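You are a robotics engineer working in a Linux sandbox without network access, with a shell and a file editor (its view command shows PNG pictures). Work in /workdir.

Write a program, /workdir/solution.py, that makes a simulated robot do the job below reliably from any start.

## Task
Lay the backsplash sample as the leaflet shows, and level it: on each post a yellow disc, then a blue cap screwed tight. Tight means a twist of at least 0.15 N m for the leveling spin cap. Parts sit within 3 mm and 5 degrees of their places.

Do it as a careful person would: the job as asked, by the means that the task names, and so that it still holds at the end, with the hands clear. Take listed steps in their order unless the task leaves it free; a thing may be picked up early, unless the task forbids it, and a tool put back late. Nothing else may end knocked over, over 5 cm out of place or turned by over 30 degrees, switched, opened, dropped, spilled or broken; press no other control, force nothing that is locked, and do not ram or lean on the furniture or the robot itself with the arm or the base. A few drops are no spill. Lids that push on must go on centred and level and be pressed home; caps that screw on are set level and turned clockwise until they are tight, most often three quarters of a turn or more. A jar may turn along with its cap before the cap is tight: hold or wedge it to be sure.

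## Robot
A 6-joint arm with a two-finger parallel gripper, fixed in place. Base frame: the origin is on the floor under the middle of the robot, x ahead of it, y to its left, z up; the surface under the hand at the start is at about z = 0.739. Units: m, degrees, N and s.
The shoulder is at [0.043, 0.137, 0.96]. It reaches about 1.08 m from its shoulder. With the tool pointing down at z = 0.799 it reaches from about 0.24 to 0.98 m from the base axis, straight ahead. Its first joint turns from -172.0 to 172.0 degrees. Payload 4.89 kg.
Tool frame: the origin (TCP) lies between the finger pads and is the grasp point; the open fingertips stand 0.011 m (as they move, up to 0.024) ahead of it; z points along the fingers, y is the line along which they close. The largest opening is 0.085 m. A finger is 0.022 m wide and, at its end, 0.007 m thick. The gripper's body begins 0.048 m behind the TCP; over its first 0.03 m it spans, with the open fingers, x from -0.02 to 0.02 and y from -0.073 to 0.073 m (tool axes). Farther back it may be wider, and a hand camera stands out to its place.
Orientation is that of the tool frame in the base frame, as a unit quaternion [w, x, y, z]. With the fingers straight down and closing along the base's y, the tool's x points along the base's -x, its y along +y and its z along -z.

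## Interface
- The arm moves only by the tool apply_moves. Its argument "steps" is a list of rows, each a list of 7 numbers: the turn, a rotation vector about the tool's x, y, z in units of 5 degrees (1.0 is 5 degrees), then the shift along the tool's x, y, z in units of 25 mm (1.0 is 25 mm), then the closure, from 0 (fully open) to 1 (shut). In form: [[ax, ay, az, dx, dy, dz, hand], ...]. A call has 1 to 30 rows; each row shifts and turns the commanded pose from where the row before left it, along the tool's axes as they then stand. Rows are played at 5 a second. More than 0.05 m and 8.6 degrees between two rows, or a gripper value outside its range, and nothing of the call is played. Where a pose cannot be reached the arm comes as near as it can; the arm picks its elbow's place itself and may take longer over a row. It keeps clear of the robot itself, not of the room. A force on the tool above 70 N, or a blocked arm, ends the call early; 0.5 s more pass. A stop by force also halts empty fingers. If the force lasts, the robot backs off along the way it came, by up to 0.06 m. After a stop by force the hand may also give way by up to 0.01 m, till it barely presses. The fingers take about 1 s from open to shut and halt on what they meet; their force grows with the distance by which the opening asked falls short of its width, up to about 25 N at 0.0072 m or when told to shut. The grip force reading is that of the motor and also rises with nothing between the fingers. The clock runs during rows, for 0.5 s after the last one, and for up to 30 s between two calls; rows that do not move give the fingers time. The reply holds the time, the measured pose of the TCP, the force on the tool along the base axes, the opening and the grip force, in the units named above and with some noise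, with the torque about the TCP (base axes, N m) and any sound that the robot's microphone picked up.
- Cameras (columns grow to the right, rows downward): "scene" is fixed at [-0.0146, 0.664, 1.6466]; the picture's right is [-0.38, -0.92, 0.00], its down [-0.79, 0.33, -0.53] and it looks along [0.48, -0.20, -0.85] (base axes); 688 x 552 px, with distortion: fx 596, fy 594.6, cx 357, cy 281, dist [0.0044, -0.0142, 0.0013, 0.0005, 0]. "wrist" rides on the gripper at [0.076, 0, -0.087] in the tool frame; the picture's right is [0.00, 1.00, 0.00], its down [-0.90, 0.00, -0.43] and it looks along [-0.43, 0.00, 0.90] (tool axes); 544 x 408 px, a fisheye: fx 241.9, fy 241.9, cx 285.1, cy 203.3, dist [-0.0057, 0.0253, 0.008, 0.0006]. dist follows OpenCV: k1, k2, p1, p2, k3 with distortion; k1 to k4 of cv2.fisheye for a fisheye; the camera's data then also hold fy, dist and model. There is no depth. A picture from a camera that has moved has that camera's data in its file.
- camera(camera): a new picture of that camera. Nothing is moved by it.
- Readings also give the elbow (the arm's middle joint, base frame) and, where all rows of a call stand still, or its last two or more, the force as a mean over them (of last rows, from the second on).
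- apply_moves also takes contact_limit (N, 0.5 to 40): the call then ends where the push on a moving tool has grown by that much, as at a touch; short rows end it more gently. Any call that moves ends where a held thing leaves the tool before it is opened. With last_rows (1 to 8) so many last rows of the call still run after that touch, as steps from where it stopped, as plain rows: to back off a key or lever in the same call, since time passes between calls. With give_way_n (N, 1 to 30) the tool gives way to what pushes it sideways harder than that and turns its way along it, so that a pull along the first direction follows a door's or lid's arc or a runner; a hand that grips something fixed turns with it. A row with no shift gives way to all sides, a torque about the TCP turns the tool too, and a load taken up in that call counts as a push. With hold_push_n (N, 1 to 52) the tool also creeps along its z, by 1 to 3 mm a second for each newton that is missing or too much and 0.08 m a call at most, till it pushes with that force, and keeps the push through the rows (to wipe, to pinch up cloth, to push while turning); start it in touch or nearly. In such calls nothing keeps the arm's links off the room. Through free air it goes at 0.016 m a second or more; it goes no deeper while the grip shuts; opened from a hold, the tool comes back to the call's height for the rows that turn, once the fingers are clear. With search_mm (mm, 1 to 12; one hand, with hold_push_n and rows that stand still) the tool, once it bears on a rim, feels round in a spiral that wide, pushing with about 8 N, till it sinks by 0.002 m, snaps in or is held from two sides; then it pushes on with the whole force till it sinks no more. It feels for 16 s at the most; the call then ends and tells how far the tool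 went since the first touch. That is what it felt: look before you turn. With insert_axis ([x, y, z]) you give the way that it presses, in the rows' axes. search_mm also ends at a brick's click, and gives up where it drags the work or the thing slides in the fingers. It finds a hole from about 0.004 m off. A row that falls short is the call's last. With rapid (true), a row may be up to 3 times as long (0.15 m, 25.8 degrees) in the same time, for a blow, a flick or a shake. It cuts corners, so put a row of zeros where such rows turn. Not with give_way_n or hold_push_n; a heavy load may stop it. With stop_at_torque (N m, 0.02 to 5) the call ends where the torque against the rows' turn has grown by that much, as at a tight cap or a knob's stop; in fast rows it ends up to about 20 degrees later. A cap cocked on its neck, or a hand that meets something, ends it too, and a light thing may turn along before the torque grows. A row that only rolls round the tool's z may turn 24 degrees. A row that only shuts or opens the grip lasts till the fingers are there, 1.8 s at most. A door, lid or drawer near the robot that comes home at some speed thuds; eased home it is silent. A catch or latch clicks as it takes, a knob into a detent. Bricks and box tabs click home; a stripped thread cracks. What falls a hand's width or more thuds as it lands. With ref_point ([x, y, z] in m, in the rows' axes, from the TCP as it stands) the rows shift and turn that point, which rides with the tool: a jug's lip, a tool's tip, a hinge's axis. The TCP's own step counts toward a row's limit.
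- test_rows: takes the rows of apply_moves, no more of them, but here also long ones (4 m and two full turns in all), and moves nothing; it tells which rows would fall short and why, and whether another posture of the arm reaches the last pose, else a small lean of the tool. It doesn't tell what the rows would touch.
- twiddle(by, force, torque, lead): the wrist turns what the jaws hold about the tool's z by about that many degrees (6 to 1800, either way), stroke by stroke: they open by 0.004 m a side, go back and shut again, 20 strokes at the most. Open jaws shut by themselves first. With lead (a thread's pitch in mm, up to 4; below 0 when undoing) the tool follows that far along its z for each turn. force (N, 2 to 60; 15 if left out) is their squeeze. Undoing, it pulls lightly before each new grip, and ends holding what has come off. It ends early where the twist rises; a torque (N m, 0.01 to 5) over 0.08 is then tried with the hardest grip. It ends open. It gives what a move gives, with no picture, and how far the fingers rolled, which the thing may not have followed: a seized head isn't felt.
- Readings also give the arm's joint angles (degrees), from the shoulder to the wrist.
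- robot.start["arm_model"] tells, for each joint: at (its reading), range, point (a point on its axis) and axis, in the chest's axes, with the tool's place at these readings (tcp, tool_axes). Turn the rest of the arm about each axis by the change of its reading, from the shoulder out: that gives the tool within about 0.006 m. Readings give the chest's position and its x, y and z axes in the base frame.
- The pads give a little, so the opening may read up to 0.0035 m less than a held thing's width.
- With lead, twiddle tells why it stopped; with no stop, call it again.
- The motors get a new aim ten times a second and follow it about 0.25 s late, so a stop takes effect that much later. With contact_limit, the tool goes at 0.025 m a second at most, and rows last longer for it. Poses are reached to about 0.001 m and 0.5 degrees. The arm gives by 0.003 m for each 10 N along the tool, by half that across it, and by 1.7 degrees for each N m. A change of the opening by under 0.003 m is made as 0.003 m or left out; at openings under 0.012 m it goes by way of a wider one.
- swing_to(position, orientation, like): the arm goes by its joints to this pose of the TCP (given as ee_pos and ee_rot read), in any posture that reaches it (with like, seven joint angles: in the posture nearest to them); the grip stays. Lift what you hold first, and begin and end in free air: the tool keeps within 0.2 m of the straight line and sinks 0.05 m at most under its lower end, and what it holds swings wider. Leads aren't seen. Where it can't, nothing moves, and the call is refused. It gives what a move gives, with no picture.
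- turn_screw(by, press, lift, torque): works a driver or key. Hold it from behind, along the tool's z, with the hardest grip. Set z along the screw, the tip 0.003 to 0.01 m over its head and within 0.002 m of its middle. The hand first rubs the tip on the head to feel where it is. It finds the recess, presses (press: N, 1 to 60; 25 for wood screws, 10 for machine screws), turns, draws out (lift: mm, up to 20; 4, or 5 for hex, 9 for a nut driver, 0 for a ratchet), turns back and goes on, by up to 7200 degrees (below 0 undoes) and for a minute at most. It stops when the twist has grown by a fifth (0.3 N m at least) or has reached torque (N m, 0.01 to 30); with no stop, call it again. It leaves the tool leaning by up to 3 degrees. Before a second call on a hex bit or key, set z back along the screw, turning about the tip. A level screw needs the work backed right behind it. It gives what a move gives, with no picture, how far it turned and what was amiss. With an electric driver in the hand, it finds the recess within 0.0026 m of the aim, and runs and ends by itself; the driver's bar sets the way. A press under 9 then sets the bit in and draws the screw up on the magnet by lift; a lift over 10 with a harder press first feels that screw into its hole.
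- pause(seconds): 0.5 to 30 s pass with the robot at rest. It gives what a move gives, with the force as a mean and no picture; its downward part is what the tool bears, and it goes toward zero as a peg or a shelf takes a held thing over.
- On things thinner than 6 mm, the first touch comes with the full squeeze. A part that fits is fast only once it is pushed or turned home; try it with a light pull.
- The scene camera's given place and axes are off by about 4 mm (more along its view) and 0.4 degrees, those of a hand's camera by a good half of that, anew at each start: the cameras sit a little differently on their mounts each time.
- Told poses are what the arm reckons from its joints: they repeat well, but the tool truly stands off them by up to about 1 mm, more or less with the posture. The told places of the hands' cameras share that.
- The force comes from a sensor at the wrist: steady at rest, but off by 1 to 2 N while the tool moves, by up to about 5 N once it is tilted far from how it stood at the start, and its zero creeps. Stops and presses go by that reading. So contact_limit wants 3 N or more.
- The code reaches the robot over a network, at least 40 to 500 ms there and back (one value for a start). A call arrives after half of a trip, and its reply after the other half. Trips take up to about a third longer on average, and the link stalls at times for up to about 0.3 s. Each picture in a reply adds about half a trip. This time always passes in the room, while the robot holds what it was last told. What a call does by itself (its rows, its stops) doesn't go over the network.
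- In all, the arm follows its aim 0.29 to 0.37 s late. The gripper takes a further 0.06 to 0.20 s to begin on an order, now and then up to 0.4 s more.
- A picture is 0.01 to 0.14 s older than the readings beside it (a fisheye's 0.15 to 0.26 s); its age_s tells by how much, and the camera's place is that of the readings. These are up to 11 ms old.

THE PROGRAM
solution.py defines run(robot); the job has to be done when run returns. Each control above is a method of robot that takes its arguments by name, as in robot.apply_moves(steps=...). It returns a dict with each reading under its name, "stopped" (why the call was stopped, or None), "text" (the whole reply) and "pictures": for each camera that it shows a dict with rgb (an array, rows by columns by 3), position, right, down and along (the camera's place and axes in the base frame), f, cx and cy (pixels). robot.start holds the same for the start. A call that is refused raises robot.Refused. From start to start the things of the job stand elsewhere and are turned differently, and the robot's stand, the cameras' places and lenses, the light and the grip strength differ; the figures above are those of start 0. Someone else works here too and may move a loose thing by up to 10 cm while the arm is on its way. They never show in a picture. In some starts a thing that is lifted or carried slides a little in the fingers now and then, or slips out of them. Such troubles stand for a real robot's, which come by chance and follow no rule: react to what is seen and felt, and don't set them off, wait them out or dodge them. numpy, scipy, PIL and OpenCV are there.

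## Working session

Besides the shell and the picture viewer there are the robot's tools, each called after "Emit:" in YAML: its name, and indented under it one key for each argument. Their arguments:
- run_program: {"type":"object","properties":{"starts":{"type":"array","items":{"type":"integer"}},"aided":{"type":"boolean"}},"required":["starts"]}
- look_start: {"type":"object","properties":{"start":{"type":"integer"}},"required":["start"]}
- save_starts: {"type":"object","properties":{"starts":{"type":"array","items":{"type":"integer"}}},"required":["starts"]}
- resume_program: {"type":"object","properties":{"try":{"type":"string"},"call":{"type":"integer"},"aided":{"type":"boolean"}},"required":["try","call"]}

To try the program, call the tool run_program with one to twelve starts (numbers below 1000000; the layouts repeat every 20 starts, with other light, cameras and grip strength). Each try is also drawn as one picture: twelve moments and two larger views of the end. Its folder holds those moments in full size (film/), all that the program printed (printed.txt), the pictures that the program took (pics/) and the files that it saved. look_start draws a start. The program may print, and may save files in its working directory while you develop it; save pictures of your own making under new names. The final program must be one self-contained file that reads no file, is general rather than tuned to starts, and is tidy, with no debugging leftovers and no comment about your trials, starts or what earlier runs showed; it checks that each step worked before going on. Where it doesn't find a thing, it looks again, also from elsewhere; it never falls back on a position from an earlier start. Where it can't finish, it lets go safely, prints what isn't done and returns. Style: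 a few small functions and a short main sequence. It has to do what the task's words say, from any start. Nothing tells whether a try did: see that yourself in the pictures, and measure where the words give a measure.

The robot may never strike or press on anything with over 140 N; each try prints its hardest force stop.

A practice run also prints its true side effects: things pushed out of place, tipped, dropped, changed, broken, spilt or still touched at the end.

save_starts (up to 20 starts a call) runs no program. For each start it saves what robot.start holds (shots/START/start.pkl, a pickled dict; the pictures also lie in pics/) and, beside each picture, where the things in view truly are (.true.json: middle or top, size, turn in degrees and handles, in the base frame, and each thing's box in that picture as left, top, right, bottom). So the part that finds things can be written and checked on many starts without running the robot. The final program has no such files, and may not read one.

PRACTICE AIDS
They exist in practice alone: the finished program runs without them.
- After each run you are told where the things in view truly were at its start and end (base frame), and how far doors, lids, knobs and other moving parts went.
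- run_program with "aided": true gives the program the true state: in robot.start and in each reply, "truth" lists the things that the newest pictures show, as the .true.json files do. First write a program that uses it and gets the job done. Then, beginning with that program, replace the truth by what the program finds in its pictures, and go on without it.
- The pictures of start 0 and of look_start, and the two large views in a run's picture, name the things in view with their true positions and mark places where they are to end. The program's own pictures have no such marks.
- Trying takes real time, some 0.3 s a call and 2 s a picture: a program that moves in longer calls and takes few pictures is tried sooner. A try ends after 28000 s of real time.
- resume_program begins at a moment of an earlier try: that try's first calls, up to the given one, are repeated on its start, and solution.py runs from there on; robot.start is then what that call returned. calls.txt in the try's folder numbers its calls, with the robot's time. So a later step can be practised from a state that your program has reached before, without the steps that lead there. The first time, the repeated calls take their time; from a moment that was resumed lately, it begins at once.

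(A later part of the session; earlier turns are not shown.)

```bash
cd /workdir && cat dev/s4_job.py
```

```text
# ---------------------------------------------------------------- finding the board

def glimpse_board(arm):
    """A view from above the board and its pose there, led by either camera."""
    table = shift(0.45, 0, SHOULDER[2] - 0.195)
    height = arm.pose[2, 3] - table[2, 3]
    for way in (0, 45, -45, 90, -90):
        scene = View(arm.robot.camera(camera="scene")["pictures"]["scene"])
        for source in (scene, arm.look()):
            score, rough = match_board(source, table, 0.75)
            above = [rough @ turn(z=a) @ shift(0.02, 0, 0.2) @ DOWN for a in (0, 180)]
            above = max(above, key=lambda tool: posture(tool)[1])
            if score < 0.2 or not reachable(above):
                continue
            arm.move(above)
            view = arm.look()
            rough = match_board(view, rough @ shift(z=RIB_TOP), 0.28)[1]
            flipped = rough @ shift(y=-0.023) @ turn(z=180)
            found = max((fit_board([view], pose) for pose in (rough, flipped)), key=lambda f: f.quality)
            if found.quality > 0.5:
                return view, found.pose
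        arm.move(viewpoint(turn(z=way) @ table, height))
    raise Trouble("the board is not to be seen")


def measure_board(arm):
    """The board's exact pose; views from all round also calibrate the hand camera."""
    view, board = glimpse_board(arm)
    views = [view]
    for x, y, spin, lean in ((0.09, 0, 0, 0), (0.03, 0, 0, 25), (-0.03, 0, 0, 0), (-0.05, 0.04, 90, 0),
                             (0.05, -0.02, 90, -28), (-0.05, 0, 180, 0)):
        arm.move(board @ shift(x, y, 0.085) @ turn(z=spin) @ DOWN @ turn(y=lean))
        arm.robot.pause(seconds=0.5)
        views.append(arm.look())
    found = fit_board(views, board)
    if found.quality < 0.5:
        raise Trouble("the views of the board disagree")
    arm.errors, arm.balance = view.errors, white_balance(view, found.pose)
    return found.pose


# ---------------------------------------------------------------- finding the parts

CLEAR = 0.082  # height of the TCP over the board at which fingers and parts clear the posts
LEAFLET_FOOT = 0.225  # the leaflet's stand rises beyond this y of the board
LOOKOUTS = [(-0.33, 0.02), (0.35, 0), (0, 0), (-0.17, 0.1), (0.17, 0.1), (-0.38, 0.16), (0.38, 0.18),
            (0.38, -0.15), (0.12, -0.2), (-0.12, -0.2), (-0.35, -0.13), (-0.5, 0), (0.52, 0)]


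class Job:
    """What is known about the work: the board, the parts in place and the loose ones last seen."""

    def __init__(self, arm, board):
        self.arm, self.board = arm, board
        self.placed, self.leads = [], {kind.name: [] for kind in KINDS}
        for x, y in LOOKOUTS[:2]:
            spot = board @ shift(x, y)
            view = self.look_at(spot)
            for kind in KINDS:
                self.leads[kind.name] += self.loose(view, kind, spot, 0.75)

    def height(self, pose):
        return pose[2, 3] - self.board[2, 3]

    def clear_out(self):
        self.arm.rise(self.board[2, 3] + CLEAR)

    def look_at(self, spot):
        """A view from above a spot, with the hand open and well off the leaflet."""
        x, y = (inv(self.board) @ spot)[:2, 3]
        self.clear_out()
        self.arm.spread(WIDEST)
        self.arm.move(viewpoint(self.board @ shift(x, min(y, LEAFLET_FOOT - 0.03)), 0.17))
        return self.arm.look()

    def may_be_loose(self, kind, pose):
        x, y, z = (inv(self.board) @ pose)[:3, 3]
        return (abs(x) < 0.65 and -0.42 < y < LEAFLET_FOOT + np.clip(abs(x - 0.02) - 0.22, 0.01, 0.12)
                and -0.035 < z < 0.065
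                and all(apart(pose, place) > 0.012 for other, place in self.placed if other is kind))

    def sunken(self, kind, pose):
        """Whether a pose would put a part well into the board or the table."""
        x, y, z = apply(inv(self.board) @ pose, np.vstack(kind.solids)).T
        return np.any(z < np.where((np.abs(x) < 0.15) & (np.abs(y) < 0.09), -0.012, -0.042))

    def loose(self, view, kind, spot, least, hints=()):
        """The loose parts of a kind that a view shows with some least quality, nearest to a spot first."""
        level = shift(*spot[:2, 3], self.board[2, 3] + 0.003)
        guesses = [pose for pose in likely_poses(view, kind, level)
                   if self.may_be_loose(kind, pose) and apart(pose, view.pose) < 1.4 * self.height(view.pose)]
        parts = []
        for guess in [*hints, *guesses[:12]]:
            if all(apart(guess, part) > 0.015 for part in parts):
                quality, pose = fit_loose(view, kind, guess)
                new = all(apart(pose, part) > 0.015 for part in parts)
                if quality > least and new and self.may_be_loose(kind, pose) and not self.sunken(kind, pose):
                    parts.append(pose)
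        if kind is LINER:
            feet = [hint @ UPTURNED for hint in hints if tilt(hint) > 135]
            parts += [foot @ UPTURNED for foot in self.loose(view, FOOT, spot, least + 0.15, feet)]
        return sorted(parts, key=lambda part: apart(part, spot))

    def search(self, kind, failed, attempt):
        """Look for a part that is not among the leads: under the hand and, if there are no leads, all round."""
        def fresh(view, spot, least):
            return [part for part in self.loose(view, kind, spot, least)
                    if all(apart(part, lead) > 0.018 for lead in leads)
                    and sum(apart(part, tool) < 0.05 for tool in failed) < (4 if leads else 7)]

        leads, anew = self.leads[kind.name], turn(z=137 * attempt)
        hand = shift(*self.arm.pose[:3, 3])
        nearby = [hand @ anew @ shift(x) for x in (0, -0.08, 0.08)]
        all_round = [self.board @ shift(x, y) @ anew @ shift(0.03) for x, y in LOOKOUTS]
        for spots in [nearby] if leads else [nearby, all_round]:
            looks = []
            for spot in spots:
                looks.append((self.look_at(spot), spot))
                if parts := fresh(*looks[-1], 0.7):
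                    return parts
            for look in looks:
                if parts := [part for part in fresh(*look, 0.55) if not leads or apart(part, self.board) < 0.17]:
                    return parts[:1]
        return []


# ---------------------------------------------------------------- taking parts up

def hover_over(tool):
    return shift(z=0.03) @ tool @ shift(z=-0.02)


def lowest_tip(tool, opening):
    corners = product((-0.011, 0.011), (-opening / 2 - 0.007, opening / 2 + 0.007), [fingertips(opening)])
    return apply(tool, np.array(list(corners)))[:, 2].min()


def as_held(kind, part, tool):
    """A part's pose in the tool's frame once the pads have squared and centred it."""
    x, y, _ = (inv(part) @ tool)[:3, 1]
    spin = np.degrees(np.arctan2(-x, y))
    part = part @ turn(z=spin if kind.hole else 180 * np.round(spin / 180))
    face, (_, width, _) = upper_face(kind, part)
    held, pads = inv(tool) @ part, shift(z=fingertips(width) - kind.bite / 2)
    held = pads @ turn(x=-np.degrees(np.arcsin((held @ face)[1, 2]))) @ inv(pads) @ held
    return shift(y=-(held @ face)[1, 3]) @ held


def choose_grasp(kind, part, others, failed):
    """The most upright tool pose on a part that is in reach, relative to the part."""
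    face, (_, width, height) = upper_face(kind, part)
    spins = range(0, 360, 15 if kind.hole else 180)
    angles = np.array(list(product(spins, range(-180, 180, 4), range(-28, 29, 4))))
    grasps = np.tile(np.eye(4), (len(angles), 1, 1))
    grasps[:, :3, :3] = Rotation.from_euler("ZYX", angles + [0, 180, 0], degrees=True).as_matrix()
    pivot = min(kind.bite, height) / 2 + 0.001
    along = 0 if kind.hole else kind.size[0] * (0, 0, 0.14, -0.14, 0.27, -0.27)[len(failed) % 6]
    grasps = face @ shift(along, 0, -pivot) @ grasps @ shift(z=kind.bite - pivot - fingertips(width))
    tools = part @ grasps
    camera_up, fingers_askew = np.degrees(np.arcsin(np.clip(tools[:, 2, :2].T, -1, 1)))
    lean = np.degrees(np.arccos(np.clip(-tools[:, 2, 2], -1, 1)))
    usable = (reachable(tools, 0.004) & reachable(hover_over(tools), 0.004)
              & (lean < 50) & (camera_up > -22))
    cost = (np.abs(angles[:, 1]) + 3 * np.abs(angles[:, 2]) + 0.6 * lean + np.abs(fingers_askew)
            + 0.02 * np.abs(posture(tools)[1] - 30))
    for other in others if kind.hole else []:
        x, y, _ = np.abs((inv(tools) @ other)[:, :3, 3].T)
        cost += 1500 * np.clip(np.minimum(0.035 - x, width / 2 + 0.05 - y), 0, 0.02)
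    for tool in failed:
        cost += 15 * (tools[:, :3, 1] @ tool[:3, 1]) ** 8
    if not usable.any():
        raise Trouble(f"a {kind.name} lies out of reach")
    return grasps[np.argmin(np.where(usable, cost, np.inf))]


def second_look(arm, view, kind, part):
    """A part's pose from one more view; a single one leaves its height and slope in doubt."""
    arm.move(shift(*-0.05 * unit(arm.aim[:2, 3] - SHOULDER[:2]), 0.02) @ arm.aim)
    views = [view, arm.look()]
    steady, free = (fit_part(views, kind, part, leeway) for leeway in (FLAT, FREE))
    found = free if free.quality > steady.quality + 0.04 else steady
    return found.pose if found.quality > 0.55 else part


def approach(job, kind, failed, wary):
    """Hover over a loose part until a close look confirms it; returns it and the tool's pose on it."""
    arm, leads = job.arm, job.leads[kind.name]
    if not leads:
        raise Trouble(f"no loose {kind.name} is to be seen")
    part, others = leads.pop(0), leads
    hover = None
    for _ in range(6):
        tool = part @ choose_grasp(kind, part, others, [t for t in failed if apart(t, part) < 0.06])
        if hover is not None and norm((hover - hover_over(tool))[:3, 3]) < (0.015 if wary else 0.008):
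            return part, tool
        hover = hover_over(tool)
        job.clear_out()
        arm.spread(max(kind.size[1] + 0.014, 0.046))
        arm.move(within_reach(shift(z=max(0, CLEAR - job.height(hover))) @ hover), hover)
        view = arm.look()
        parts = job.loose(view, kind, part, 0.6, hints=[part])
        if not parts:
            break
        part, *others = parts
        if wary := wary or tilt(part) > 1:
            part = second_look(arm, view, kind, part)
    failed.append(tool)
    raise Trouble(f"a {kind.name} is not where it was seen")


def work_free(arm, kind, tool):
    """Shove a tile to either side with the fingertips on its top, to make room for the fingers."""
    arm.move(tool @ shift(z=-0.025), step=0.01)
    arm.grip(kind.size[1] - 0.02)
    if arm.feel(tool):
        for y, z in ((0, 0.0015), (0.012, 0), (-0.024, 0), (0.012, 0)):
            arm.feel(arm.aim @ shift(0, y, z), force=12)


def pick(job, kind, part, tool):
    """Take up a loose part, and note in the arm how it is held."""
    arm = job.arm
    _, (_, width, height) = upper_face(kind, part)
    arm.spread(width + (0.018 if kind is CAP else 0.012))
    arm.move(hover_over(tool))
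    arm.settle(tool @ shift(z=-kind.bite - 0.006), within=0.0007)
    swing = shift(z=fingertips(width) - fingertips(arm.opening))
    if arm.feel(tool @ swing, step=0.004):
        planned, tool = tool, arm.pose @ inv(swing) @ shift(z=-0.0004)
        if norm((tool - planned)[:3, 3]) > kind.bite - min(height / 3, 0.005):
            if not kind.hole:
                work_free(arm, kind, planned)
            raise Trouble(f"something is in the fingers' way at a {kind.name}")
    arm.move(tool)
    arm.grip(0)
    if not -0.004 < arm.opening - width < (0.011 if kind is CAP else 0.003):
        arm.grip(width + 0.015)
        raise Trouble(f"the fingers missed a {kind.name}")
    arm.held = as_held(kind, part, arm.pose)
    job.clear_out()
    look_in_hand(arm, kind)


def look_in_hand(arm, kind):
    """See where a held part sits in the fingers now; it may have slid or swung."""
    view, grip = arm.look(), shift(z=fingertips(arm.opening) - 0.004)
    found = best_fit(view, kind, [arm.pose @ arm.held], STILL)
    if found.quality < 0.8:
        slips = [shift(), shift(z=0.005)] + [slip for sign in (1, -1) for slip in (
            shift(x=sign * 0.007), turn(y=sign * 12), shift(x=sign * 0.015), turn(y=sign * 28))]
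        slid = best_fit(view, kind, [arm.pose @ grip @ slip @ inv(grip) @ arm.held for slip in slips], SLID)
        found = slid if slid.quality > found.quality + 0.1 else found
    if found.quality < 0.4:
        raise Trouble(f"the {kind.name} is not in the fingers as it should be")
    arm.held = inv(arm.pose) @ found.pose


def tip_over(arm, way):
    """Let go of a liner and roll it onto its next face, one fingertip going up and over with it."""
    arm.release(0.026, shift(z=0.001) @ arm.pose)
    arc = ((13, 0), (17, 4), (21, 7), (27, 9), (33, 10), (40, 8))
    arm.move(*[arm.aim @ shift(0, way * y / 1000, -up / 1000) for y, up in arc], step=0.003)


def set_aside(job, kind):
    """Stand a held part on the table before the board, as upright as the hand can."""
    arm = job.arm
    face, _ = upper_face(kind, DOWN @ arm.held)
    x, _, z = (arm.held @ face)[:3, 2]
    pitch = np.clip(np.degrees(np.arctan2(x, -z)), -25, 45)
    spins = (90, 0, 180) if kind.hole or kind is HALF else (0, 180)
    tools = [job.board @ shift(0.06, -0.23, CLEAR) @ turn(z=spin) @ DOWN @ turn(y=pitch) for spin in spins]
    tool = max(tools, key=lambda tool: reachable(tool, 0.01) and reachable(shift(z=-0.1) @ tool, 0.01))
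    job.clear_out()
    arm.move(shift(z=0.02) @ tool)
    body = np.vstack(kind.solids) if kind.hole else slab(*kind.size)
    drop = min(apply(tool @ arm.held, body)[:, 2].min(), lowest_tip(tool, arm.opening)) - job.board[2, 3]
    arm.move(shift(z=-drop) @ tool)
    arm.feel(shift(z=-drop - 0.04) @ tool, force=5)
    if tilt(face) > 45:
        tip_over(arm, np.copysign(1, -arm.held[1, 2]))
    else:
        arm.release(0.02, shift(z=0.001) @ arm.pose)
    arm.move(arm.aim @ shift(z=-0.03), step=0.01)


# ---------------------------------------------------------------- putting parts in place

def lay_tile(job, kind, place, sidestep):
    """Lower a tile past the posts and let it go just over its pocket's floor."""
    arm = job.arm
    pivot = shift(*(place - job.board)[:3, 3]) @ job.board
    for _ in range(3):
        beside = pivot @ sidestep @ inv(pivot) @ place @ inv(arm.held)
        arm.move(shift(z=max(POST_TOP + 0.008, CLEAR - job.height(beside))) @ beside)
        touched = arm.feel(shift(z=0.019) @ beside, step=0.004)
        if not touched:
            look_in_hand(arm, kind)
            tool = place @ inv(arm.held)
            lift = max(0.001, job.board[2, 3] + TILE_TOP + 0.0003 - lowest_tip(tool, arm.opening))
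            arm.settle(shift(z=kind.size[2] + 0.003) @ tool, step=0.003)
            arm.feel(shift(z=lift) @ tool)
            if (arm.pose - tool)[2, 3] < lift + 0.003:
                arm.release(0.007)
                return place
        job.clear_out()
        look_in_hand(arm, kind)
    raise Trouble(f"a {kind.name} would not go into its pocket")


def press_tile(job, kind, part, place):
    """Feel that a tile lies on the floor; one that rides on a rib is dragged home and rubbed about."""
    arm = job.arm
    opening = kind.size[1] - 0.02
    home = place @ DOWN @ shift(z=-fingertips(opening))
    start = shift(*(part - place)[:3, 3]) @ home @ turn(z=-skew(part, place))
    arm.rise(start[2, 3] + 0.016)
    arm.spread(opening)
    arm.move(shift(z=(arm.aim - start)[2, 3]) @ start, shift(z=0.016) @ start)
    for radius in (0.001, 0.0025, None):
        arm.feel(shift(z=(home - arm.aim)[2, 3] - 0.003) @ arm.aim)
        proud = (arm.pose - home)[2, 3]
        if abs(proud) < 0.0014:
            return
        if not radius or not 0 < proud < 0.016:
            raise Trouble(f"a {kind.name} does not lie flat in its pocket")
        pressed = shift(z=proud - 0.0015) @ home
        circle = [pressed @ shift(*point) for point in rings(2 * radius, 0)[::4]]
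        arm.feel(shift(z=-0.0015) @ arm.pose, pressed, *circle, pressed, force=15)
        arm.move(shift(z=0.005) @ pressed)


def thread(job, kind, place):
    """Slip a disc or a cap over its post, as far down as it goes; returns where it was let go."""
    arm = job.arm
    over = POST_TOP - job.height(place) + kind.size[2]
    tool = place @ inv(arm.held)
    arm.move(shift(z=max(over + 0.012, CLEAR - job.height(tool))) @ tool)
    for dx, dy in ((0, 0), (0, 0), (0.0015, 0), (-0.0015, 0), (0, 0.001), (0, -0.001)):
        look_in_hand(arm, kind)
        tool = place @ shift(dx, dy) @ inv(arm.held)
        lift = max(0.001, job.board[2, 3] + TILE_TOP + 0.001 - lowest_tip(tool, arm.opening))
        arm.settle(shift(z=over + 0.004) @ tool)
        arm.feel(shift(z=lift) @ tool, force=5)
        if (arm.pose - tool)[2, 3] < over - 0.007:
            part = arm.pose @ arm.held
            arm.release(0.01)
            return part
        arm.rise(tool[2, 3] + over + 0.012)
    raise Trouble(f"a {kind.name} would not go over its post")


def check_disc(job, place):
    """See that a disc lies round its post."""
    job.clear_out()
    quality, disc = best_fit(job.arm.look(), DISC, [place], FLAT)
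    if quality < 0.25 or apart(disc, place) > 0.006:
        raise Trouble("a disc is not on its post")


def tighten(job, cap, place):
    """Screw a cap down its post in long strokes, and end in small steps that measure the twist."""
    arm = job.arm
    home = place @ DOWN @ shift(z=CAP.bite - fingertips(CAP.size[1]))
    proud, seated = (cap - place)[2, 3], False
    for _ in range(9):
        arm.roll([(-166 - posture(arm.pose)[1]) / 15] * 15)
        arm.settle(shift(z=proud) @ home @ turn(z=-166 - posture(home)[1]))
        arm.grip(0)
        if abs(arm.opening - CAP.size[1]) > 0.004:
            break
        if proud > 0.0034 and not seated:
            seated = arm.roll([23.9, 23.9, 7] * 6, THREAD_PITCH, stop_at_torque=0.12)
        else:
            seated = any(arm.roll([5] * 30, THREAD_PITCH, stop_at_torque=0.1) for _ in range(2))
        tight = seated and any(not arm.roll([2, 0, 0]) and arm.reading["ft_torque"][2] >= TIGHT
                               for _ in range(12))
        proud = (arm.pose - home)[2, 3]
        if tight and proud > 0.002:
            break
        arm.release(0.011)
        if tight:
            return
    arm.grip(0.045)
    raise Trouble("a cap would not screw down")


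# ---------------------------------------------------------------- the job

def bring(job, kind, place, sidestep, failed, wary):
    """Take a loose part to its place, unless one has fallen there; returns where it lies."""
    part, tool = approach(job, kind, failed, wary)
    failed.append(tool)
    there = apart(part, place) < 0.005 if kind.hole else apart(part, place) < 0.015 and abs(skew(part, place)) < 9
    if there and tilt(part) < 15 and len(failed) % 3:
        return part
    pick(job, kind, part, tool)
    failed.pop()
    if tilt(job.arm.held @ DOWN) > (20 if kind is DISC else 6):
        raise Trouble(f"a {kind.name} needs a straighter grip")
    return thread(job, kind, place) if kind.hole else lay_tile(job, kind, place, sidestep)


def fit(job, kind, place, sidestep):
    """Get one part into its place, starting over when something goes wrong."""
    failed, leads = [], job.leads[kind.name]
    leads.sort(key=lambda lead: apart(lead, place))
    for attempt in range(14):
        try:
            if attempt or not leads:
                leads[:0] = sorted(job.search(kind, failed, attempt), key=lambda lead: apart(lead, place))
            part = bring(job, kind, place, sidestep, failed, wary=attempt > 0)
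            if kind is CAP:
                tighten(job, part, place)
            elif kind is DISC:
                check_disc(job, place)
            else:
                press_tile(job, kind, part, place)
            job.placed.append((kind, place))
            return
        except Trouble as trouble:
            print(f"Trying again: {trouble}")
            empty_hand(job, kind)
    raise Trouble(f"a {kind.name} could not be put in its place")


def empty_hand(job, kind):
    """Put down whatever is still in the fingers."""
    for _ in range(3):
        if job.arm.held is not None:
            with suppress(Trouble):
                set_aside(job, kind)
    if job.arm.held is not None:
        job.arm.feel(shift(z=-0.15) @ job.arm.pose)
        job.arm.release(0.01)


def run(robot):
    arm, job = Arm(robot), None
    try:
        job = Job(arm, measure_board(arm))
        for kind, place, sidestep in LEAFLET:
            fit(job, kind, job.board @ place, sidestep)
        print("The sample is laid and its caps are tight.")
    except (Trouble, robot.Refused) as trouble:
        left = [kind.name for kind, _, _ in LEAFLET[len(job.placed) if job else 0:]]
        print(f"Stopped: {trouble}. Not in place: {', '.join(left)}.")
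    with suppress(Trouble, robot.Refused):
        arm.release(0.01)
        arm.rise(arm.pose[2, 3] + 0.15)
```

```bash
cd /workdir && cat dev/s2_vision.py
```

```text
# ---------------------------------------------------------------- pictures

Sighting = namedtuple("Sighting", "quality pose")


class View:
    """One picture, with the means to look up points of the room in it."""

    def __init__(self, picture, tool=None, opening=0.0, errors=np.zeros(8), balance=1.0):
        self.picture, self.tool, self.opening, self.errors = picture, tool, opening, errors
        self.rgb = (picture["rgb"] * balance).astype(np.float32)
        self.smooth = cv2.blur(self.rgb, (3, 3))
        self.told = shift(*picture["position"])
        axes = np.transpose([picture["right"], picture["down"], picture["along"]])
        self.told[:3, :3] = Rotation.from_matrix(axes).as_matrix()
        self.clear = self.unhidden()

    @property
    def pose(self):
        """The errors are six of the camera's mount and two of its picture's middle."""
        return self.told @ nudge(self.errors)

    def pixels(self, points):
        local, lens, k = apply(inv(self.pose), points), self.picture, self.picture["dist"]
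        off_axis = norm(local[..., :2], axis=-1) + 1e-12
        if lens["model"] == "fisheye":
            r = np.arctan2(off_axis, local[..., 2])
            r = r * np.polyval([*k[::-1], 1], r * r)
        else:
            r = np.minimum(off_axis / np.maximum(local[..., 2], 1e-3), 1.2)
            r = r * np.polyval([k[1], k[0], 1], r * r)
        flat = local[..., :2] * (r / off_axis)[..., None]
        return flat * [lens["f"], lens["fy"]] + [lens["cx"], lens["cy"]] + self.errors[6:]

    def unhidden(self):
        """1 where the picture shows the room, 0 on the gripper and outside the lens."""
        mask = np.zeros(self.rgb.shape[:2], np.float32)
        if self.tool is None:
            return mask + 1
        middle = round(self.picture["cx"]), round(self.picture["cy"])
        cv2.circle(mask, middle, round(1.14 * self.picture["f"]), 1, -1)
        tip, gap = fingertips(self.opening), self.opening / 2
        boxes = [((-0.038, 0.038), (-0.015, 0.015), (-0.08, -0.066))]
        for side in (-1, 1):
            boxes += [((-0.012, 0.012), (side * gap, side * (gap + 0.012)), (tip - 0.04, tip)),
                      ((-0.02, 0.02), (side * gap, side * 0.08), (-0.06, tip - 0.038))]
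        for box in boxes:
            corners = self.pixels(apply(self.tool, np.array(list(product(*box)))))
            cv2.fillConvexPoly(mask, cv2.convexHull(corners.astype(np.int32)), 0)
        return cv2.erode(mask, np.ones((5, 5), np.uint8), borderValue=0)

    def shows(self, pixels):
        return sample(self.clear, pixels) > 0.99

    def from_above(self, image, frame, half, step):
        """An image laid flat on a frame's plane, where that is valid, and its coordinates."""
        ticks = np.arange(-half, half, step)
        x, y = np.meshgrid(ticks, ticks)
        pixels = self.pixels(apply(frame, np.dstack([x, y, 0 * x])))
        return sample(image, pixels), self.shows(pixels), ticks


def sample(image, pixels):
    return map_coordinates(image, [pixels[..., 1], pixels[..., 0]], order=1)


def profiles_across(view, pixels, normals, reach):
    """Colours along short lines, at quarter pixels, and the offsets at which they lie."""
    offsets = np.arange(-reach - 3, reach + 3.1, 0.25)
    lines = pixels[:, None] + offsets[:, None] * normals[:, None]
    return np.dstack([sample(view.rgb[..., i], lines) for i in range(3)]), offsets


def peaks(profiles, offsets, order):
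    """Offset and strength of each profile's best falling edge (order 1) or bright line (order 2)."""
    response = -gaussian_filter1d(profiles, 2 + 1.5 * order, axis=1, order=order) * 4 ** order
    best = (response * np.exp(-0.5 * (offsets / offsets[12]) ** 2))[:, 12:-12].argmax(1) + 12
    rows = np.arange(len(best))
    for _ in range(2):
        best += np.argmax([response[rows, best + i] for i in (-1, 0, 1)], axis=0) - 1
    before, peak, after = (response[rows, best + i] for i in (-1, 0, 1))
    between = np.clip((after - before) / (4 * peak - 2 * before - 2 * after + 1e-9), -1, 1)
    return offsets[best] + 0.25 * between, np.where(peak >= np.maximum(before, after), peak, 0)


# ---------------------------------------------------------------- seeing the board

def match_board(view, around, half):
    """The likeliest rough pose of the board's ribs in a view, and its score up to 1."""
    step = 0.0025
    flat, valid, ticks = view.from_above(np.log(view.rgb.mean(2) + 20), around, half, step)
    lines = cv2.morphologyEx(flat, cv2.MORPH_TOPHAT, np.ones((5, 5), np.uint8))
    lines = gaussian_filter(np.minimum(lines, 0.2) * valid, 1.2)
    best = (-1, around)
    for angle in range(0, 360, 2):
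        template = np.zeros((151, 151), np.float32)
        for rib in RIBS:
            ends = np.array(rib) @ turn(z=angle)[:2, :2].T / step + 75
            cv2.line(template, *np.round(ends * 16).astype(int), 1, shift=4)
        template = gaussian_filter(template, 1.2) - gaussian_filter(template, 4)
        _, score, _, (i, j) = cv2.minMaxLoc(cv2.filter2D(lines, -1, template))
        score /= 0.2 * np.maximum(template, 0).sum()
        if score > best[0]:
            best = score, around @ shift(ticks[i], ticks[j], -RIB_TOP) @ turn(z=angle)
    return best


def rib_points():
    """Points along the ribs, the way each one runs, and the number of its rib."""
    rows = []
    for number, (a, b) in enumerate(np.array(RIBS)):
        for along in np.arange(0.008, norm(b - a) - 0.007, 0.004):
            rows.append([*(a + along * unit(b - a)), RIB_TOP, *unit(b - a), 0, number])
    rows = np.array(rows)
    return rows[:, :3], rows[:, 3:6], rows[:, 6]


def sight_ribs(view, board, reach):
    """The rib points that a view shows steeply: where they are seen, and how strongly."""
    points, ways, numbers = rib_points()
    pixels = view.pixels(apply(board, points))
    normals = unit(view.pixels(apply(board, points + 0.001 * ways)) - pixels) @ [[0, 1], [-1, 0]]
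    rays = (inv(board) @ view.pose)[:3, 3] - points
    steep = np.abs(np.cross(rays, ways)[:, 2]) < 0.65 * rays[:, 2]
    colours, offsets = profiles_across(view, pixels, normals, reach)
    offset, strength = peaks(np.log(colours.mean(2) + 20), offsets, 2)
    use = steep & view.shows(pixels)
    seen = pixels + offset[:, None] * normals
    return points[use], seen[use], normals[use], strength[use] > 0.01, numbers[use]


def fit_board(views, board):
    """Refine the board's pose and the views' errors; the quality is that of the worst rib."""
    spread = np.array([0.02, 0.02, 0.02, 3, 0.003, 0.003, 0.005, 0.4, 0.4, 0.4, 1.5, 1.5])

    def placed(x):
        for view in views:
            view.errors = x[4:]
        return board @ shift(*x[:3]) @ turn(z=x[3])

    def misses(x):
        pose = placed(x)
        return np.concatenate([
            np.where(found, np.sum((view.pixels(apply(pose, points)) - seen) * normals, 1), 9)
            for view, (points, seen, normals, found, _) in zip(views, sightings)])

    x = np.zeros(12)
    for reach in (12, 6, 3, 2):
        sightings = [sight_ribs(view, placed(x), reach) for view in views]
        x = least_squares(lambda x: np.r_[misses(x), 0.3 * x / spread], x,
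                          x_scale=spread, loss="soft_l1", f_scale=0.3).x
    fits, numbers = np.abs(misses(x)) < 1, np.concatenate([s[4] for s in sightings])
    return Sighting(min(fits[numbers == n].mean() for n in set(numbers)), placed(x))


def white_balance(view, board):
    """Gains that make the board's floor a neutral grey."""
    floor = np.array(list(product(np.linspace(-0.14, 0.14, 29), np.linspace(-0.08, 0.08, 17), [0])))
    pixels = view.pixels(apply(board, floor))
    grey = np.array([sample(view.rgb[..., i], pixels).mean() for i in range(3)])
    return grey.mean() / grey


# ---------------------------------------------------------------- seeing the parts

# How far a fit seeks edges (pixels) and may stray from its guess (mm and degrees, in the
# part's axes), and whether the part is in the fingers, which hide some of its sides.
Leeway = namedtuple("Leeway", "reach spread held")
STILL = Leeway(3, (1.5, 0.5, 0.7, 0.3, 0.5, 0.5), True)
SLID = Leeway(8, (15, 0.5, 3, 0.3, 4, 0.5), True)
FLAT = Leeway(8, (30, 30, 15, 0.1, 0.1, 20), False)
FREE = Leeway(8, (30, 30, 15, 8, 8, 20), False)


def outline(view, kind, pose):
    """Points of a part's outline as a view sees it, and a point just beyond each."""
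    eye = (inv(pose) @ view.pose)[:3, 3]
    ahead = unit(-eye)
    across = np.linalg.svd(ahead[None])[2][1:]

    def flatten(points):
        return np.float32((points - eye) @ across.T / ((points - eye) @ ahead)[:, None] * 1000)

    from_below = not kind.hole and eye[2] < -kind.size[2]  # then only the near side shows glaze
    solids = [solid[solid[:, 1] * eye[1] > 0] if from_below else solid for solid in kind.solids]
    hulls = [solid[cv2.convexHull(flatten(solid), returnPoints=False)[:, 0]] for solid in solids]
    points, outward = [], []
    for hull in hulls:
        sides = np.roll(hull, -1, 0) - hull
        ends = np.r_[0, np.cumsum(norm(np.cross(sides, ahead), axis=1))]
        along = np.linspace(0, ends[-1], 60 if kind.hole else 140, endpoint=False)
        i = np.searchsorted(ends, along, side="right") - 1
        rim = hull[i] + sides[i] * ((along - ends[i]) / np.diff(ends)[i])[:, None]
        out = unit(np.cross(sides[i], rim - eye))
        out *= np.sign(np.sum(out * (rim - hull.mean(0)), 1))[:, None]
        others = [flatten(other) for other in hulls if other is not hull]
        free = [all(cv2.pointPolygonTest(o, p, False) < 0 for o in others) for p in flatten(rim)]
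        points.append(rim[free])
        outward.append(out[free])
    if kind.hole and abs(ahead[2]) > 0.3:
        rim = rings(kind.hole, 0 if eye[2] > 0 else -kind.size[2])[::2]
        inward = -unit(rim * [1, 1, 0])
        sharp = (np.sum(inward * (rim - eye), 1) > 0) | (kind.size[2] > kind.hole)
        points.append(rim[sharp])
        outward.append(inward[sharp])
    return np.vstack(points), np.vstack(outward)


def tinted(colours, kind):
    """How much colours lean toward a kind's; dark brown shows in ratios rather than differences."""
    if kind.colour == "brown":
        colours = 100 * np.log(np.maximum(colours, 0.55 * colours[..., 1:2]) + 15)
    return np.min(colours @ np.float32(kind.tints).T, -1)


def edges_near(view, kind, pixels, normals, reach):
    """Edges are sought in the kind's tint; those of a plain part, once near, in the colours that meet there."""
    colours, offsets = profiles_across(view, pixels, normals, reach)
    if reach > 3 or not kind.hole:
        return peaks(tinted(colours, kind), offsets, 1)
    inside, outside = (colours[:, np.abs(offsets - at) <= 0.75].mean(1) for at in (-2.25, 2.25))
    return peaks(np.sum(colours * unit(inside - outside)[:, None], 2), offsets, 1)


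def sight_outline(view, kind, pose, bleed, reach):
    """A row for each shown point of an outline: its side, how clear its edge is, how far off
    that lies, and how the point moves with each unknown of the fit."""
    points, outward = outline(view, kind, pose)
    pixels = view.pixels(apply(pose, points))
    shown = view.shows(pixels)
    if shown.mean() < 0.3:
        return np.empty((0, 10))
    points, outward, pixels = points[shown], outward[shown], pixels[shown]
    normals = unit(view.pixels(apply(pose, points + 1e-4 * outward)) - pixels)
    offset, strength = edges_near(view, kind, pixels + bleed * normals, normals, reach)
    trust = np.clip(strength / np.clip(0.4 * np.percentile(strength, 80), 3, 8), 0, 1) ** 2
    slopes = [np.sum((view.pixels(apply(pose @ nudge(0.1 * step), points)) - pixels) * normals, 1) * 10
              for step in np.diag(fit_units(kind))]
    x, y, _ = (outward @ upper_face(kind, pose)[0][:3, :3]).T
    sides = np.round(np.arctan2(y, x) / (np.pi / 2)) % 4
    sides[norm(points[:, :2], axis=1) < kind.hole] = 4
    return np.column_stack([sides, trust, offset, *slopes, np.ones(len(points))])


def fit_units(kind):
    return np.array([0.001, 0.001, 0.001, 1, 1, 0 if kind.hole else 1])


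def fit_part(views, kind, guess, leeway):
    """Pull a part's outline onto the edges in some views; the quality is the share that fits.

    The unknowns are six of the pose and the pixels by which its colour bleeds outward.
    """
    pose, moved = guess, np.zeros(7)
    stiffness = np.diag(3 / np.square([*leeway.spread, 0.15 if kind.hole else 0.5]))
    for reach in np.minimum((8, 6, 4, 3, 2, 2), leeway.reach):
        rows = np.vstack([sight_outline(view, kind, pose, moved[6], reach) for view in views])
        if not len(rows):
            return Sighting(0, guess)
        sides, trust, offset, slopes = rows[:, 0].astype(int), rows[:, 1], rows[:, 2], rows[:, 3:]
        weight, change = trust * len(sides) / (2 * np.bincount(sides)[sides] + len(sides) / 8), np.zeros(7)
        for slack in (reach, reach / 2, reach / 4, reach / 5):
            weighted = slopes.T * weight / (1 + ((offset - slopes @ change) / slack) ** 2)
            change = np.linalg.solve(weighted @ slopes + stiffness, weighted @ offset - stiffness @ moved)
        pose, moved = pose @ nudge(change[:6] * fit_units(kind)), moved + change
    fits = trust * np.exp(-0.5 * (offset - slopes @ change) ** 2)
    score = {side: fits[sides == side].mean() for side in range(5) if np.sum(sides == side) > 2}
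    around = [score.get(side, 0) for side in range(4)]
    weakest = min(max(around[::2]) if leeway.held else min(around), score.get(4, 1))
    return Sighting(min(fits.mean(), 0.3 + weakest), pose)


def upper_face(kind, part):
    """The frame of the face that a tile turns up, in its own frame, and its size seen that way."""
    roll = 0 if kind.hole else 90 * round(np.degrees(np.arctan2(-part[2, 1], part[2, 2])) / 90)
    length, width, height = kind.size
    size = (length, height, width) if roll % 180 else kind.size
    return shift(z=-height / 2) @ turn(x=roll) @ shift(z=size[2] / 2), size


def has_colour(view, kind, pose):
    """Whether a kind's colour shows where a part seems to lie; glare may pale some of it."""
    face, size = upper_face(kind, pose)
    grid = np.array(list(product(*[np.linspace(-0.35, 0.35, 9)] * 2, [-0.3 if kind.hole else 0])))
    pixels = view.pixels(apply(pose @ face, grid * size))
    pixels = pixels[view.shows(pixels)]
    if len(pixels) < 30:
        return False
    r, g, b = (np.log(sample(view.smooth[..., i], pixels) + 8) for i in range(3))
    green = (g - r > 0.04) & (2 * g - r - b > 0.08) & (g - b > 0.2 * (g - r))
    tests = {"green": green,
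             "blue": (b - g > 0.12) & (b - r > 0.25),
             "yellow": (g - b > 0.15) & (g - b > 1.5 * (r - g)) & ~green,
             "brown": r - g > 0.18,
             "pale": (np.abs(r - g - 0.1) < 0.05) & (np.abs(g - b - 0.06) < 0.07),
             "white": (np.abs(r - g) < 0.08) & (np.abs(b - g) < 0.1) & (green.mean() < 0.15)}
    return tests[kind.colour].mean() > 0.3


def stands_out(view, kind, pose):
    """Whether an outline's inside differs from what is round it; an empty pocket has only a bright rim."""
    points, outward = outline(view, kind, pose)
    pixels = view.pixels(apply(pose, points - np.multiply.outer([-4, 0, 1, 2, 4, 10], outward) / 1000))
    pixels = pixels[:, view.shows(pixels).all(0)]
    colours = np.dstack([sample(view.rgb[..., i], pixels) for i in range(3)])
    outside, *rim, inside, middle = tinted(colours, kind)
    hollow = kind is WHITE and np.sum(middle < 0.85 * np.max(rim, 0)) > len(middle) / 2
    return not hollow and np.sum(inside - outside > (18 if kind.hole else 10)) > len(inside) / 2


def best_fit(view, kind, guesses, leeway, enough=0.85):
    """The best sighting from some guesses, tried in turn until one fits well."""
    best = Sighting(0, guesses[0])
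    for guess in guesses:
        found = fit_part([view], kind, guess, leeway)
        stayed = norm((found.pose - guess)[:3, 3]) < 0.04
        if (found.quality > best.quality + 0.02 and stayed and has_colour(view, kind, found.pose)
                and (leeway.held or stands_out(view, kind, found.pose))):
            best = found
        if best.quality > enough:
            break
    return best


def ways_to_lie(kind):
    """The turns by which a part may have tipped over."""
    if kind is CAP:
        tips = [*product((30,), range(0, 360, 90)), *product((104,), range(0, 360, 45)), (180, 0)]
        return [turn(z=way) @ turn(y=tip) for tip, way in tips]
    if kind is LINER:
        return [turn(x=90), turn(x=-90)]
    return [turn(x=20), turn(x=-20), turn(y=12), turn(y=-12)]


def foot_first(view, liner):
    """A liner on its side, mirrored if need be so that its pale foot lies where the view has it."""
    foot = np.array([[x, 0.01 * np.sign(liner[2, 1]), -0.013] for x in np.linspace(-0.06, 0.06, 25)])
    return max(liner, liner @ shift(z=-0.011) @ turn(y=180),
               key=lambda pose: sample(view.rgb[..., 1], view.pixels(apply(pose, foot))).mean())


def fit_loose(view, kind, guess):
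    """The best sighting of a loose part near a guess: lying flat, unless tipped fits clearly better."""
    top = shift(z=kind.size[2] / 2)
    middle = shift(*(guess @ inv(top))[:3, 3]) @ turn(z=heading(guess))
    flat = best_fit(view, kind, [shift(z=z) @ middle @ top for z in (0, -0.012, 0.012)], FLAT)
    tipped = [middle @ way @ top for way in ways_to_lie(kind)]
    glaze = kind._replace(tints=[(1.2, -1.5, 0.3)]) if kind is LINER else kind  # blind to the pale foot
    free = best_fit(view, glaze, [flat.pose, guess] + tipped, FREE)
    if free.quality < flat.quality + 0.08:
        return flat
    return free._replace(pose=foot_first(view, free.pose)) if kind is LINER and tilt(free.pose) > 60 else free


def likely_poses(view, kind, around):
    """Where something of a kind's shape and colour shows in a view, about a level frame."""
    step = 0.002
    flat, valid, ticks = view.from_above(tinted(view.rgb, kind), around, 0.3, step)
    flat = cv2.morphologyEx(flat, cv2.MORPH_CLOSE if kind.hole else cv2.MORPH_OPEN,
                            np.ones((7, 7) if kind.hole else (3, 3), np.uint8))
    rise = np.array(np.gradient(gaussian_filter(flat, 1.2)))
    rise *= cv2.erode(np.uint8(valid), np.ones((7, 7), np.uint8)) / (norm(rise, axis=0) + 2)
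    inflow = np.float32(-np.gradient(rise[0], axis=0) - np.gradient(rise[1], axis=1))
    x, y = np.meshgrid(*[np.arange(-41, 42) * step] * 2)
    length, width, _ = np.ptp(np.vstack(kind.solids), axis=0)
    angles, scores = [0] if kind.hole else range(0, 180, 3), []
    for angle in angles:
        u, v = np.abs(np.tensordot(turn(z=-angle)[:2, :2], [x, y], 1))
        inside = width / 2 - np.hypot(u, v) if kind.hole else np.minimum(length / 2 - u, width / 2 - v)
        girth = np.pi * width if kind.hole else 2 * (length + width)
        scores.append(cv2.filter2D(inflow, -1, np.clip(inside / step + 0.5, 0, 1)) * step / girth)
    score, which = np.max(scores, 0), np.argmax(scores, 0)
    tops = np.argwhere((score == maximum_filter(score, 9)) & (score > 0.22))
    poses = [around @ shift(ticks[i], ticks[j]) @ turn(z=angles[which[j, i]])
             for j, i in sorted(tops, key=lambda top: -score[tuple(top)])[:60]]
    return [pose for pose in poses if has_colour(view, kind, pose)]
```

```bash
cd /workdir && cat dev/debug.py dev/inj.py dev/exp1.py dev/exp2.py; grep -n "def set_aside" -A28 bak/dev_014/s4_job.py; ls runs; ls runs/017*
```

```text
# ================= development logging
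import pickle, sys, time, traceback
np.set_printoptions(precision=2, suppress=True, linewidth=220)
_L = dict(views=[], truth=None, board=None, n=0, clock=0)
_NAMES = {'white tile':'slim white tile','green tile':'slim green tile','half tile':'green half tile','liner':'brown liner tile','disc':'glaze shield disc','cap':'leveling spin cap'}
def _where():
    f=sys._getframe(2); out=[]
    while f and f.f_code.co_name not in ('run',):
        if f.f_code.co_name not in ('call','play','w','<lambda>','<genexpr>','<listcomp>','_look'): out.append(f.f_code.co_name)
        f=f.f_back
    return '/'.join(out[:3][::-1])
def _b(p): return ((inv(_L['board'])@np.r_[p,1])[:3]*1000 if _L['board'] is not None else np.array(p)*1000).round(1)
class _Robot:
    def __init__(s,r): s._r=r; s.start=r.start; s.Refused=r.Refused
    def __getattr__(s,name):
        def w(**k):
            r=getattr(s._r,name)(**k); _L['n']+=1
            if r.get('truth') and r.get('pictures'): _L['truth']=r['truth']
            if 'ee_pos' in r:
                _L['clock']=r['clock']
                extra={a:b for a,b in r.items() if not a.startswith('stopped') and a not in ('stopped','text','clock','ee_pos','ee_rot','contact_force','mean force','ft_torque','opening','finger_force','joint angles','elbow','chest position','chest axes','truth','pictures','stops so far',"joints allow a turn about the tool's z of")}
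                print('  #%d %.0fs'%(_L['n'],r['clock']),_where(),_b(r['ee_pos']),'F',r['contact_force'],'Tz',r['ft_torque'][2],'op',r['opening'],r['finger_force'],'STOP '+r['stopped'].split(';')[0][:110] if r['stopped'] else '',extra or '')
            return r
        return w
def _cmp(kind,pose):
    c=apply(pose,np.array([0,0,-kind.size[2]/2])); s='%s at %s tilt %.1f'%(kind.name,_b(c),tilt(pose))
    T=[t for t in _L['truth'] or [] if t['name']==_NAMES[kind.name]]
    if T:
        t=min(T,key=lambda t:norm(t['centre']-c))
        if norm(t['centre']-c)<.03:
            s+=' ERR %s truetilt %d'%((_b(c)-_b(t['centre'])).round(1),t['tilt'])
            if not kind.hole: s+=' dyaw %.1f'%((np.degrees(np.arctan2(pose[1,0],pose[0,0]))-t['yaw']+45)%90-45)
    return s
def _wrap(name,after):
    f=globals()[name]
    def w(*a,**k):
        r=f(*a,**k); after(r,*a); return r
    globals()[name]=w
_look0=Arm.look
def _look(s):
    v=_look0(s); _L['views'].append(dict(picture={k:x for k,x in v.picture.items() if k!='rgb'},tool=v.tool,opening=v.opening,errors=v.errors,balance=s.balance,truth=_L['truth'],where=_where(),n=_L['n'],kind=_L.get('kind'),done=_L.get('done',0),fits=[]))
    print('  view',len(_L['views'])-1,_where()); return v
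Arm.look=_look
def _bf(r,view,kind,guesses,*a):
    w=_where()
    if w.endswith('fit_loose'): return
    if _L['views']: _L['views'][-1]['fits'].append((kind.name,guesses[0] if type(guesses) is list else guesses,r.quality,r.pose))
    if r.quality>.45 or not w.endswith('loose'): print('    fit',w.split('/')[-1],'q=%.2f'%r.quality,_cmp(kind,r.pose))
_wrap('best_fit',_bf); _wrap('fit_loose',_bf)
_wrap('second_look',lambda r,a,v,k,p:print('    SECOND',_cmp(k,r)))
_wrap('match_board',lambda r,*a:print('match',r[0],r[1][:3,3]))
_wrap('fit_board',lambda r,v,*a:print('fit_board q=%.2f'%r.quality,r.pose[:3,3]*1000,rotvec(r.pose),v[0].errors*[1000,1000,1000,1,1,1,1,1]))
_wrap('look_in_hand',lambda r,a,*_:print('    HELD',a.held[:3,3]*1000,'zaxis',np.degrees(np.arcsin(a.held[:2,2])),'yaw %.2f'%np.degrees(np.arcsin(a.held[1,0]))))
_wrap('choose_grasp',lambda r,k,p,*_:print('    GRASP rel %.0f lean %.0f'%(tilt(r@DOWN),tilt(p@r@DOWN)),np.array(posture(p@r))))
def _mb(r,arm): _L['board']=r; _L['errors']=arm.errors; _L['balance']=arm.balance; print('BOARD',r[:3,3]*1000,arm.balance)
_wrap('measure_board',_mb)
_search0=Job.search
def _search(job,kind,*a):
    r=_search0(job,kind,*a); print('    TRUTH',' '.join('%s/%d/%d'%(_b(t['centre']).round().astype(int).tolist(),(t['yaw']-heading(job.board)+90)%180-90,t['tilt']) for t in _L['truth'] or [] if t['name']==_NAMES[kind.name] and all(norm((t['centre']-p[:3,3])[:2])>.003 for k,p in job.placed if k is kind)),'FOUND',' '.join('%s/%d'%(_b(p[:3,3]).round().astype(int).tolist(),tilt(p)) for p in r)); return r
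Job.search=_search
_fit0=fit
def fit(job,kind,place,*a):
    if len(job.placed)<_L.get('skip',0): job.placed.append((kind,place)); job.leads[kind.name]=[p for p in job.leads[kind.name] if job.may_be_loose(kind,p)]; return
    _L['kind']=kind.name; _L['done']=len(job.placed); print('=== PART',len(job.placed),kind.name,_b(place[:3,3]),'call',_L['n']); r=_fit0(job,kind,place,*a); job.clear_out(); kind is DISC or job.arm.look(); print('=== DONE',_cmp(kind,place)); return r
_run0=run
def run(robot):
    t=time.time()
    try: _run0(_Robot(robot))
    except Exception: print('CRASH',traceback.format_exc())
    finally:
        pickle.dump(_L,open('log.pkl','wb')); print(' '*2500+'real %.0f s cpu %.0f'%(time.time()-t,time.process_time()))

# practice only: let go of parts at random moments to exercise the recovery
_rng=None; _call0=Arm.call; _pick0=pick; _tighten0=tighten; _P=dict(rate=.6)
def pick(job,kind,part,tool):
    global _rng
    _rng=_rng or np.random.default_rng(int(abs(job.board[0,3])*1e7))
    first=_L.get('injected')!=len(job.placed); _L['injected']=len(job.placed)
    _L['fuse']=int(_rng.integers(2,26)) if first and _rng.random()<_P['rate'] else None
    return _pick0(job,kind,part,tool)
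def call(arm,rows,**k):
    if arm.held is not None and _L.get('fuse') is not None:
        n=_L['fuse']; _L['fuse']-=len(rows)
        if n<len(rows):
            _L['fuse']=None; c=max(0,1-(arm.opening+.012)/WIDEST); n=max(0,n-2)
            arm.reading=arm.robot.apply_moves(steps=rows[:n]+[r[:6]+[c] for r in rows[n:n+3]]+[[0]*6+[c]],**k); arm.aim=arm.pose; arm.held=None; arm.closure=c
            raise Trouble('INJECTED DROP at %s'%_b(arm.pose[:3,3]))
    return _call0(arm,rows,**k)
Arm.call=call
def tighten(job,cap,place):
    if len(job.placed)==13: _tighten0(job,cap,place)

# practice only: roll a liner over and over, topple caps and let the program recover
def _state(job,kind,near):
    job.look_at(near); T=[t for t in _L['truth'] if t['name']==_NAMES[kind.name] and norm(t['centre']-near[:3,3])<.15]
    if not T: print('STATE none'); return None
    t=min(T,key=lambda t:norm(t['centre']-near[:3,3])); print('STATE',kind.name,_b(t['centre']),'tilt',t['tilt']); return t['tilt']
def _take(job,kind,fresh):
    failed=[]
    for a in range(5):
        try:
            if fresh or a: job.leads[kind.name][:0]=job.search(kind,failed,a)
            part,tool=approach(job,kind,failed,True); failed.append(tool); pick(job,kind,part,tool)
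        except Trouble as t: print('Trying again:',t)
        if job.arm.held is not None: return True
def _exp(robot):
    arm=Arm(robot); job=Job(arm,measure_board(arm)); spot=job.board@shift(.06,-.23)
    for k in (LINER,CAP): job.leads[k.name].sort(key=lambda p:apart(p,spot))
    _L['kind']='liner'; print('=== PART 7 liner'); t=0
    for n in range(6):
        if not _take(job,LINER,n): break
        if n<2 and t is not None and t<20: arm.held=arm.held@shift(0,0,-.0075)@turn(x=90)@shift(z=.0075)
        if n==1 and t and 60<t<120: arm.held=arm.held@shift(z=-.015)@turn(y=180)
        empty_hand(job,LINER); t=_state(job,LINER,spot)
        if n>1 and t is not None and t<20: break
    job.leads['liner'].clear(); fit(job,LINER,job.board@LEAFLET[7][1],shift())
    for n,(rel,pitch) in enumerate(((25,60),(25,60))):
        _L['kind']='cap'; print('=== PART',20+n,'cap')
        for m in range(n+1):
            cg=globals()['choose_grasp']
            if m==0:
                if not _take(job,CAP,False): continue
                empty_hand(job,CAP)
                globals()['choose_grasp']=lambda k,p,o,f:inv(p)@shift(*p[:3,3])@turn(z=bearing(p))@shift(z=-.007)@DOWN@turn(y=-rel)@shift(z=.006-fingertips(.027))
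            else:
                globals()['choose_grasp']=lambda k,p,o,f:inv(p)@shift(*(p@shift(z=-.006))[:3,3])@turn(z=np.degrees(np.arctan2(-p[1,2],-p[0,2]))+180)@DOWN@turn(y=-20)@shift(z=.004-fingertips(.027))
            ok=_take(job,CAP,True); globals()['choose_grasp']=cg
            if not ok: continue
            with suppress(Trouble):
                tool=job.board@shift(.06,-.23,.05)@turn(z=0)@DOWN@turn(y=pitch)
                if not reachable(tool): tool=job.board@shift(.06,-.23,.05)@turn(z=180)@DOWN@turn(y=pitch)
                arm.move(shift(z=.05)@tool,tool); arm.feel(shift(z=-.07)@tool,force=5); arm.release(.025,shift(z=.002)@arm.pose); arm.move(shift(z=.05)@arm.aim,step=.005)
            _state(job,CAP,spot)
        keep=list(job.leads['cap']); job.leads['cap'].clear()
        with suppress(Trouble): fit(job,CAP,job.board@LEAFLET[13+n][1],None)
        job.leads['cap'][:]=keep
    arm.rise(arm.pose[2,3]+.1)
def tighten(*a): pass
_run0=_exp

# practice only: how to roll a liner over
def _T(job,near):
    job.arm.look(); T=[t for t in _L['truth'] if t['name']==_NAMES['liner']]
    return min(T,key=lambda t:norm(t['centre']-near[:3,3]))
def _exp(robot):
    arm=Arm(robot); job=Job(arm,measure_board(arm)); spot=job.board@shift(.06,-.23)
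    job.leads['liner'].sort(key=lambda p:apart(p,spot)); _L['kind']='liner'
    for a in range(3):
        with suppress(Trouble):
            part,tool=approach(job,LINER,[],False); pick(job,LINER,part,tool)
            tool=spot@shift(z=.1)@turn(z=90)@DOWN; arm.move(tool,shift(z=-.07)@tool); arm.feel(shift(z=-.1)@tool); arm.release(.02); break
    way=1; prev=None
    for n in range(22):
      try:
        arm.spread(.05); arm.rise(job.board[2,3]+.06); t=_T(job,arm.pose); st=round(t['tilt']/90)
        print('STATE',prev,'->',t['tilt'],_b(t['centre']))
        w,h=(.015,.02) if st==1 else (.02,.015)
        if st!=1: way=1 if _b(t['centre'])[0]>60 else -1
        meth='A' if st and n>=12 else 'B'; roll=(35,45,35)[st] if n%8<4 else (40,40,40)[st]
        bite=.009 if meth=='A' else (.007,.009,.006)[st]
        yaw=heading(job.board)+90; yaw+=(t['yaw']-yaw+90)%180-90
        tool=shift(*t['centre'])@turn(z=yaw)@shift(z=h/2)@DOWN@shift(z=bite-fingertips(w))
        arm.spread(w+.012); arm.move(shift(z=.03)@tool); arm.settle(tool); arm.grip(0)
        prev=(t['tilt'],meth,roll,way)
        if meth=='A':
            tip_over(arm,way)
        else:
            tool=shift(z=.012)@tool; arm.move(tool); tool=tool@turn(x=way*roll); tool=shift(*(way*.015*unit(tool[:2,1])))@tool; arm.move(tool); arm.feel(shift(z=-.03)@tool,force=5)
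            arm.release(.0032,shift(z=.0005)@arm.pose@shift(y=.0016*way))
            d=way*unit(tool[:2,1]); arm.move(shift(*.008*d,.0035)@arm.aim,shift(*.035*d,.0035)@arm.aim,step=.002)
      except Trouble as e: print('Trying again',e)
_run0=_exp
229:def set_aside(job, kind):
230-    """Stand a held part on the table before the board, as upright as the hand can."""
231-    arm = job.arm
232-    x, y, z = arm.held[:3, 2]
233-    roll = np.clip(-np.degrees(np.arcsin(y)), -52, 52)
234-    pitch = np.clip(np.degrees(np.arctan2(x, -z)), -25, 45) if abs(roll) < 45 else 0
235-    spins = (90, 0, 180) if kind.hole or kind is HALF or abs(roll) > 45 else (0, 180)
236-    tools = [job.board @ shift(0.06, -0.23, CLEAR) @ turn(z=spin) @ DOWN @ turn(x=roll) @ turn(y=pitch)
237-             for spin in spins]
238-    tool = max(tools, key=lambda tool: reachable(tool, 0.01) and reachable(shift(z=-0.1) @ tool, 0.01))
239-    job.clear_out()
240-    arm.move(shift(z=0.02) @ tool)
241-    body = np.vstack(kind.solids) if kind.hole else slab(*kind.size)
242-    drop = min(apply(tool @ arm.held, body)[:, 2].min(), lowest_tip(tool, arm.opening)) - job.board[2, 3]
243-    arm.move(shift(z=-drop) @ tool)
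244-    arm.feel(shift(z=-drop - 0.04) @ tool, force=5)
245-    if abs(roll) > 45:  # the lower finger stays put and is then drawn out level from under the part
246-        arm.release(0.006, arm.pose @ shift(y=-0.003 * np.sign(roll)))
247-        arm.move(shift(*-0.04 * tool[:2, 2], 0.002) @ arm.aim, step=0.003)
248-    else:
249-        arm.release(0.02, shift(z=0.001) @ arm.pose)
250-        arm.move(arm.aim @ shift(z=-0.03), step=0.01)
251-
252-
253-# ---------------------------------------------------------------- putting parts in place
254-
255-def lay_tile(job, kind, place, sidestep):
256-    """Lower a tile past the posts and let it go just over its pocket's floor."""
257-    arm = job.arm
002_start0
003_start0
004_start0
005_start0
008_start0
009_start0
010_start0
011_start0
012_start4
012_start9
013_start1
013_start11
013_start19
013_start4
013_start5
013_start7
014_start16
014_start2
014_start24
014_start3
014_start6
014_start9
015_start12
015_start30
015_start33
015_start8
016_start30
016_start33
016_start8
017_start24
017_start27
runs/017_start24:
calls.txt
film
film.png
log.pkl
pics
printed.txt
solution.py

runs/017_start27:
calls.txt
film
film.png
log.pkl
pics
printed.txt
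solution.py
```

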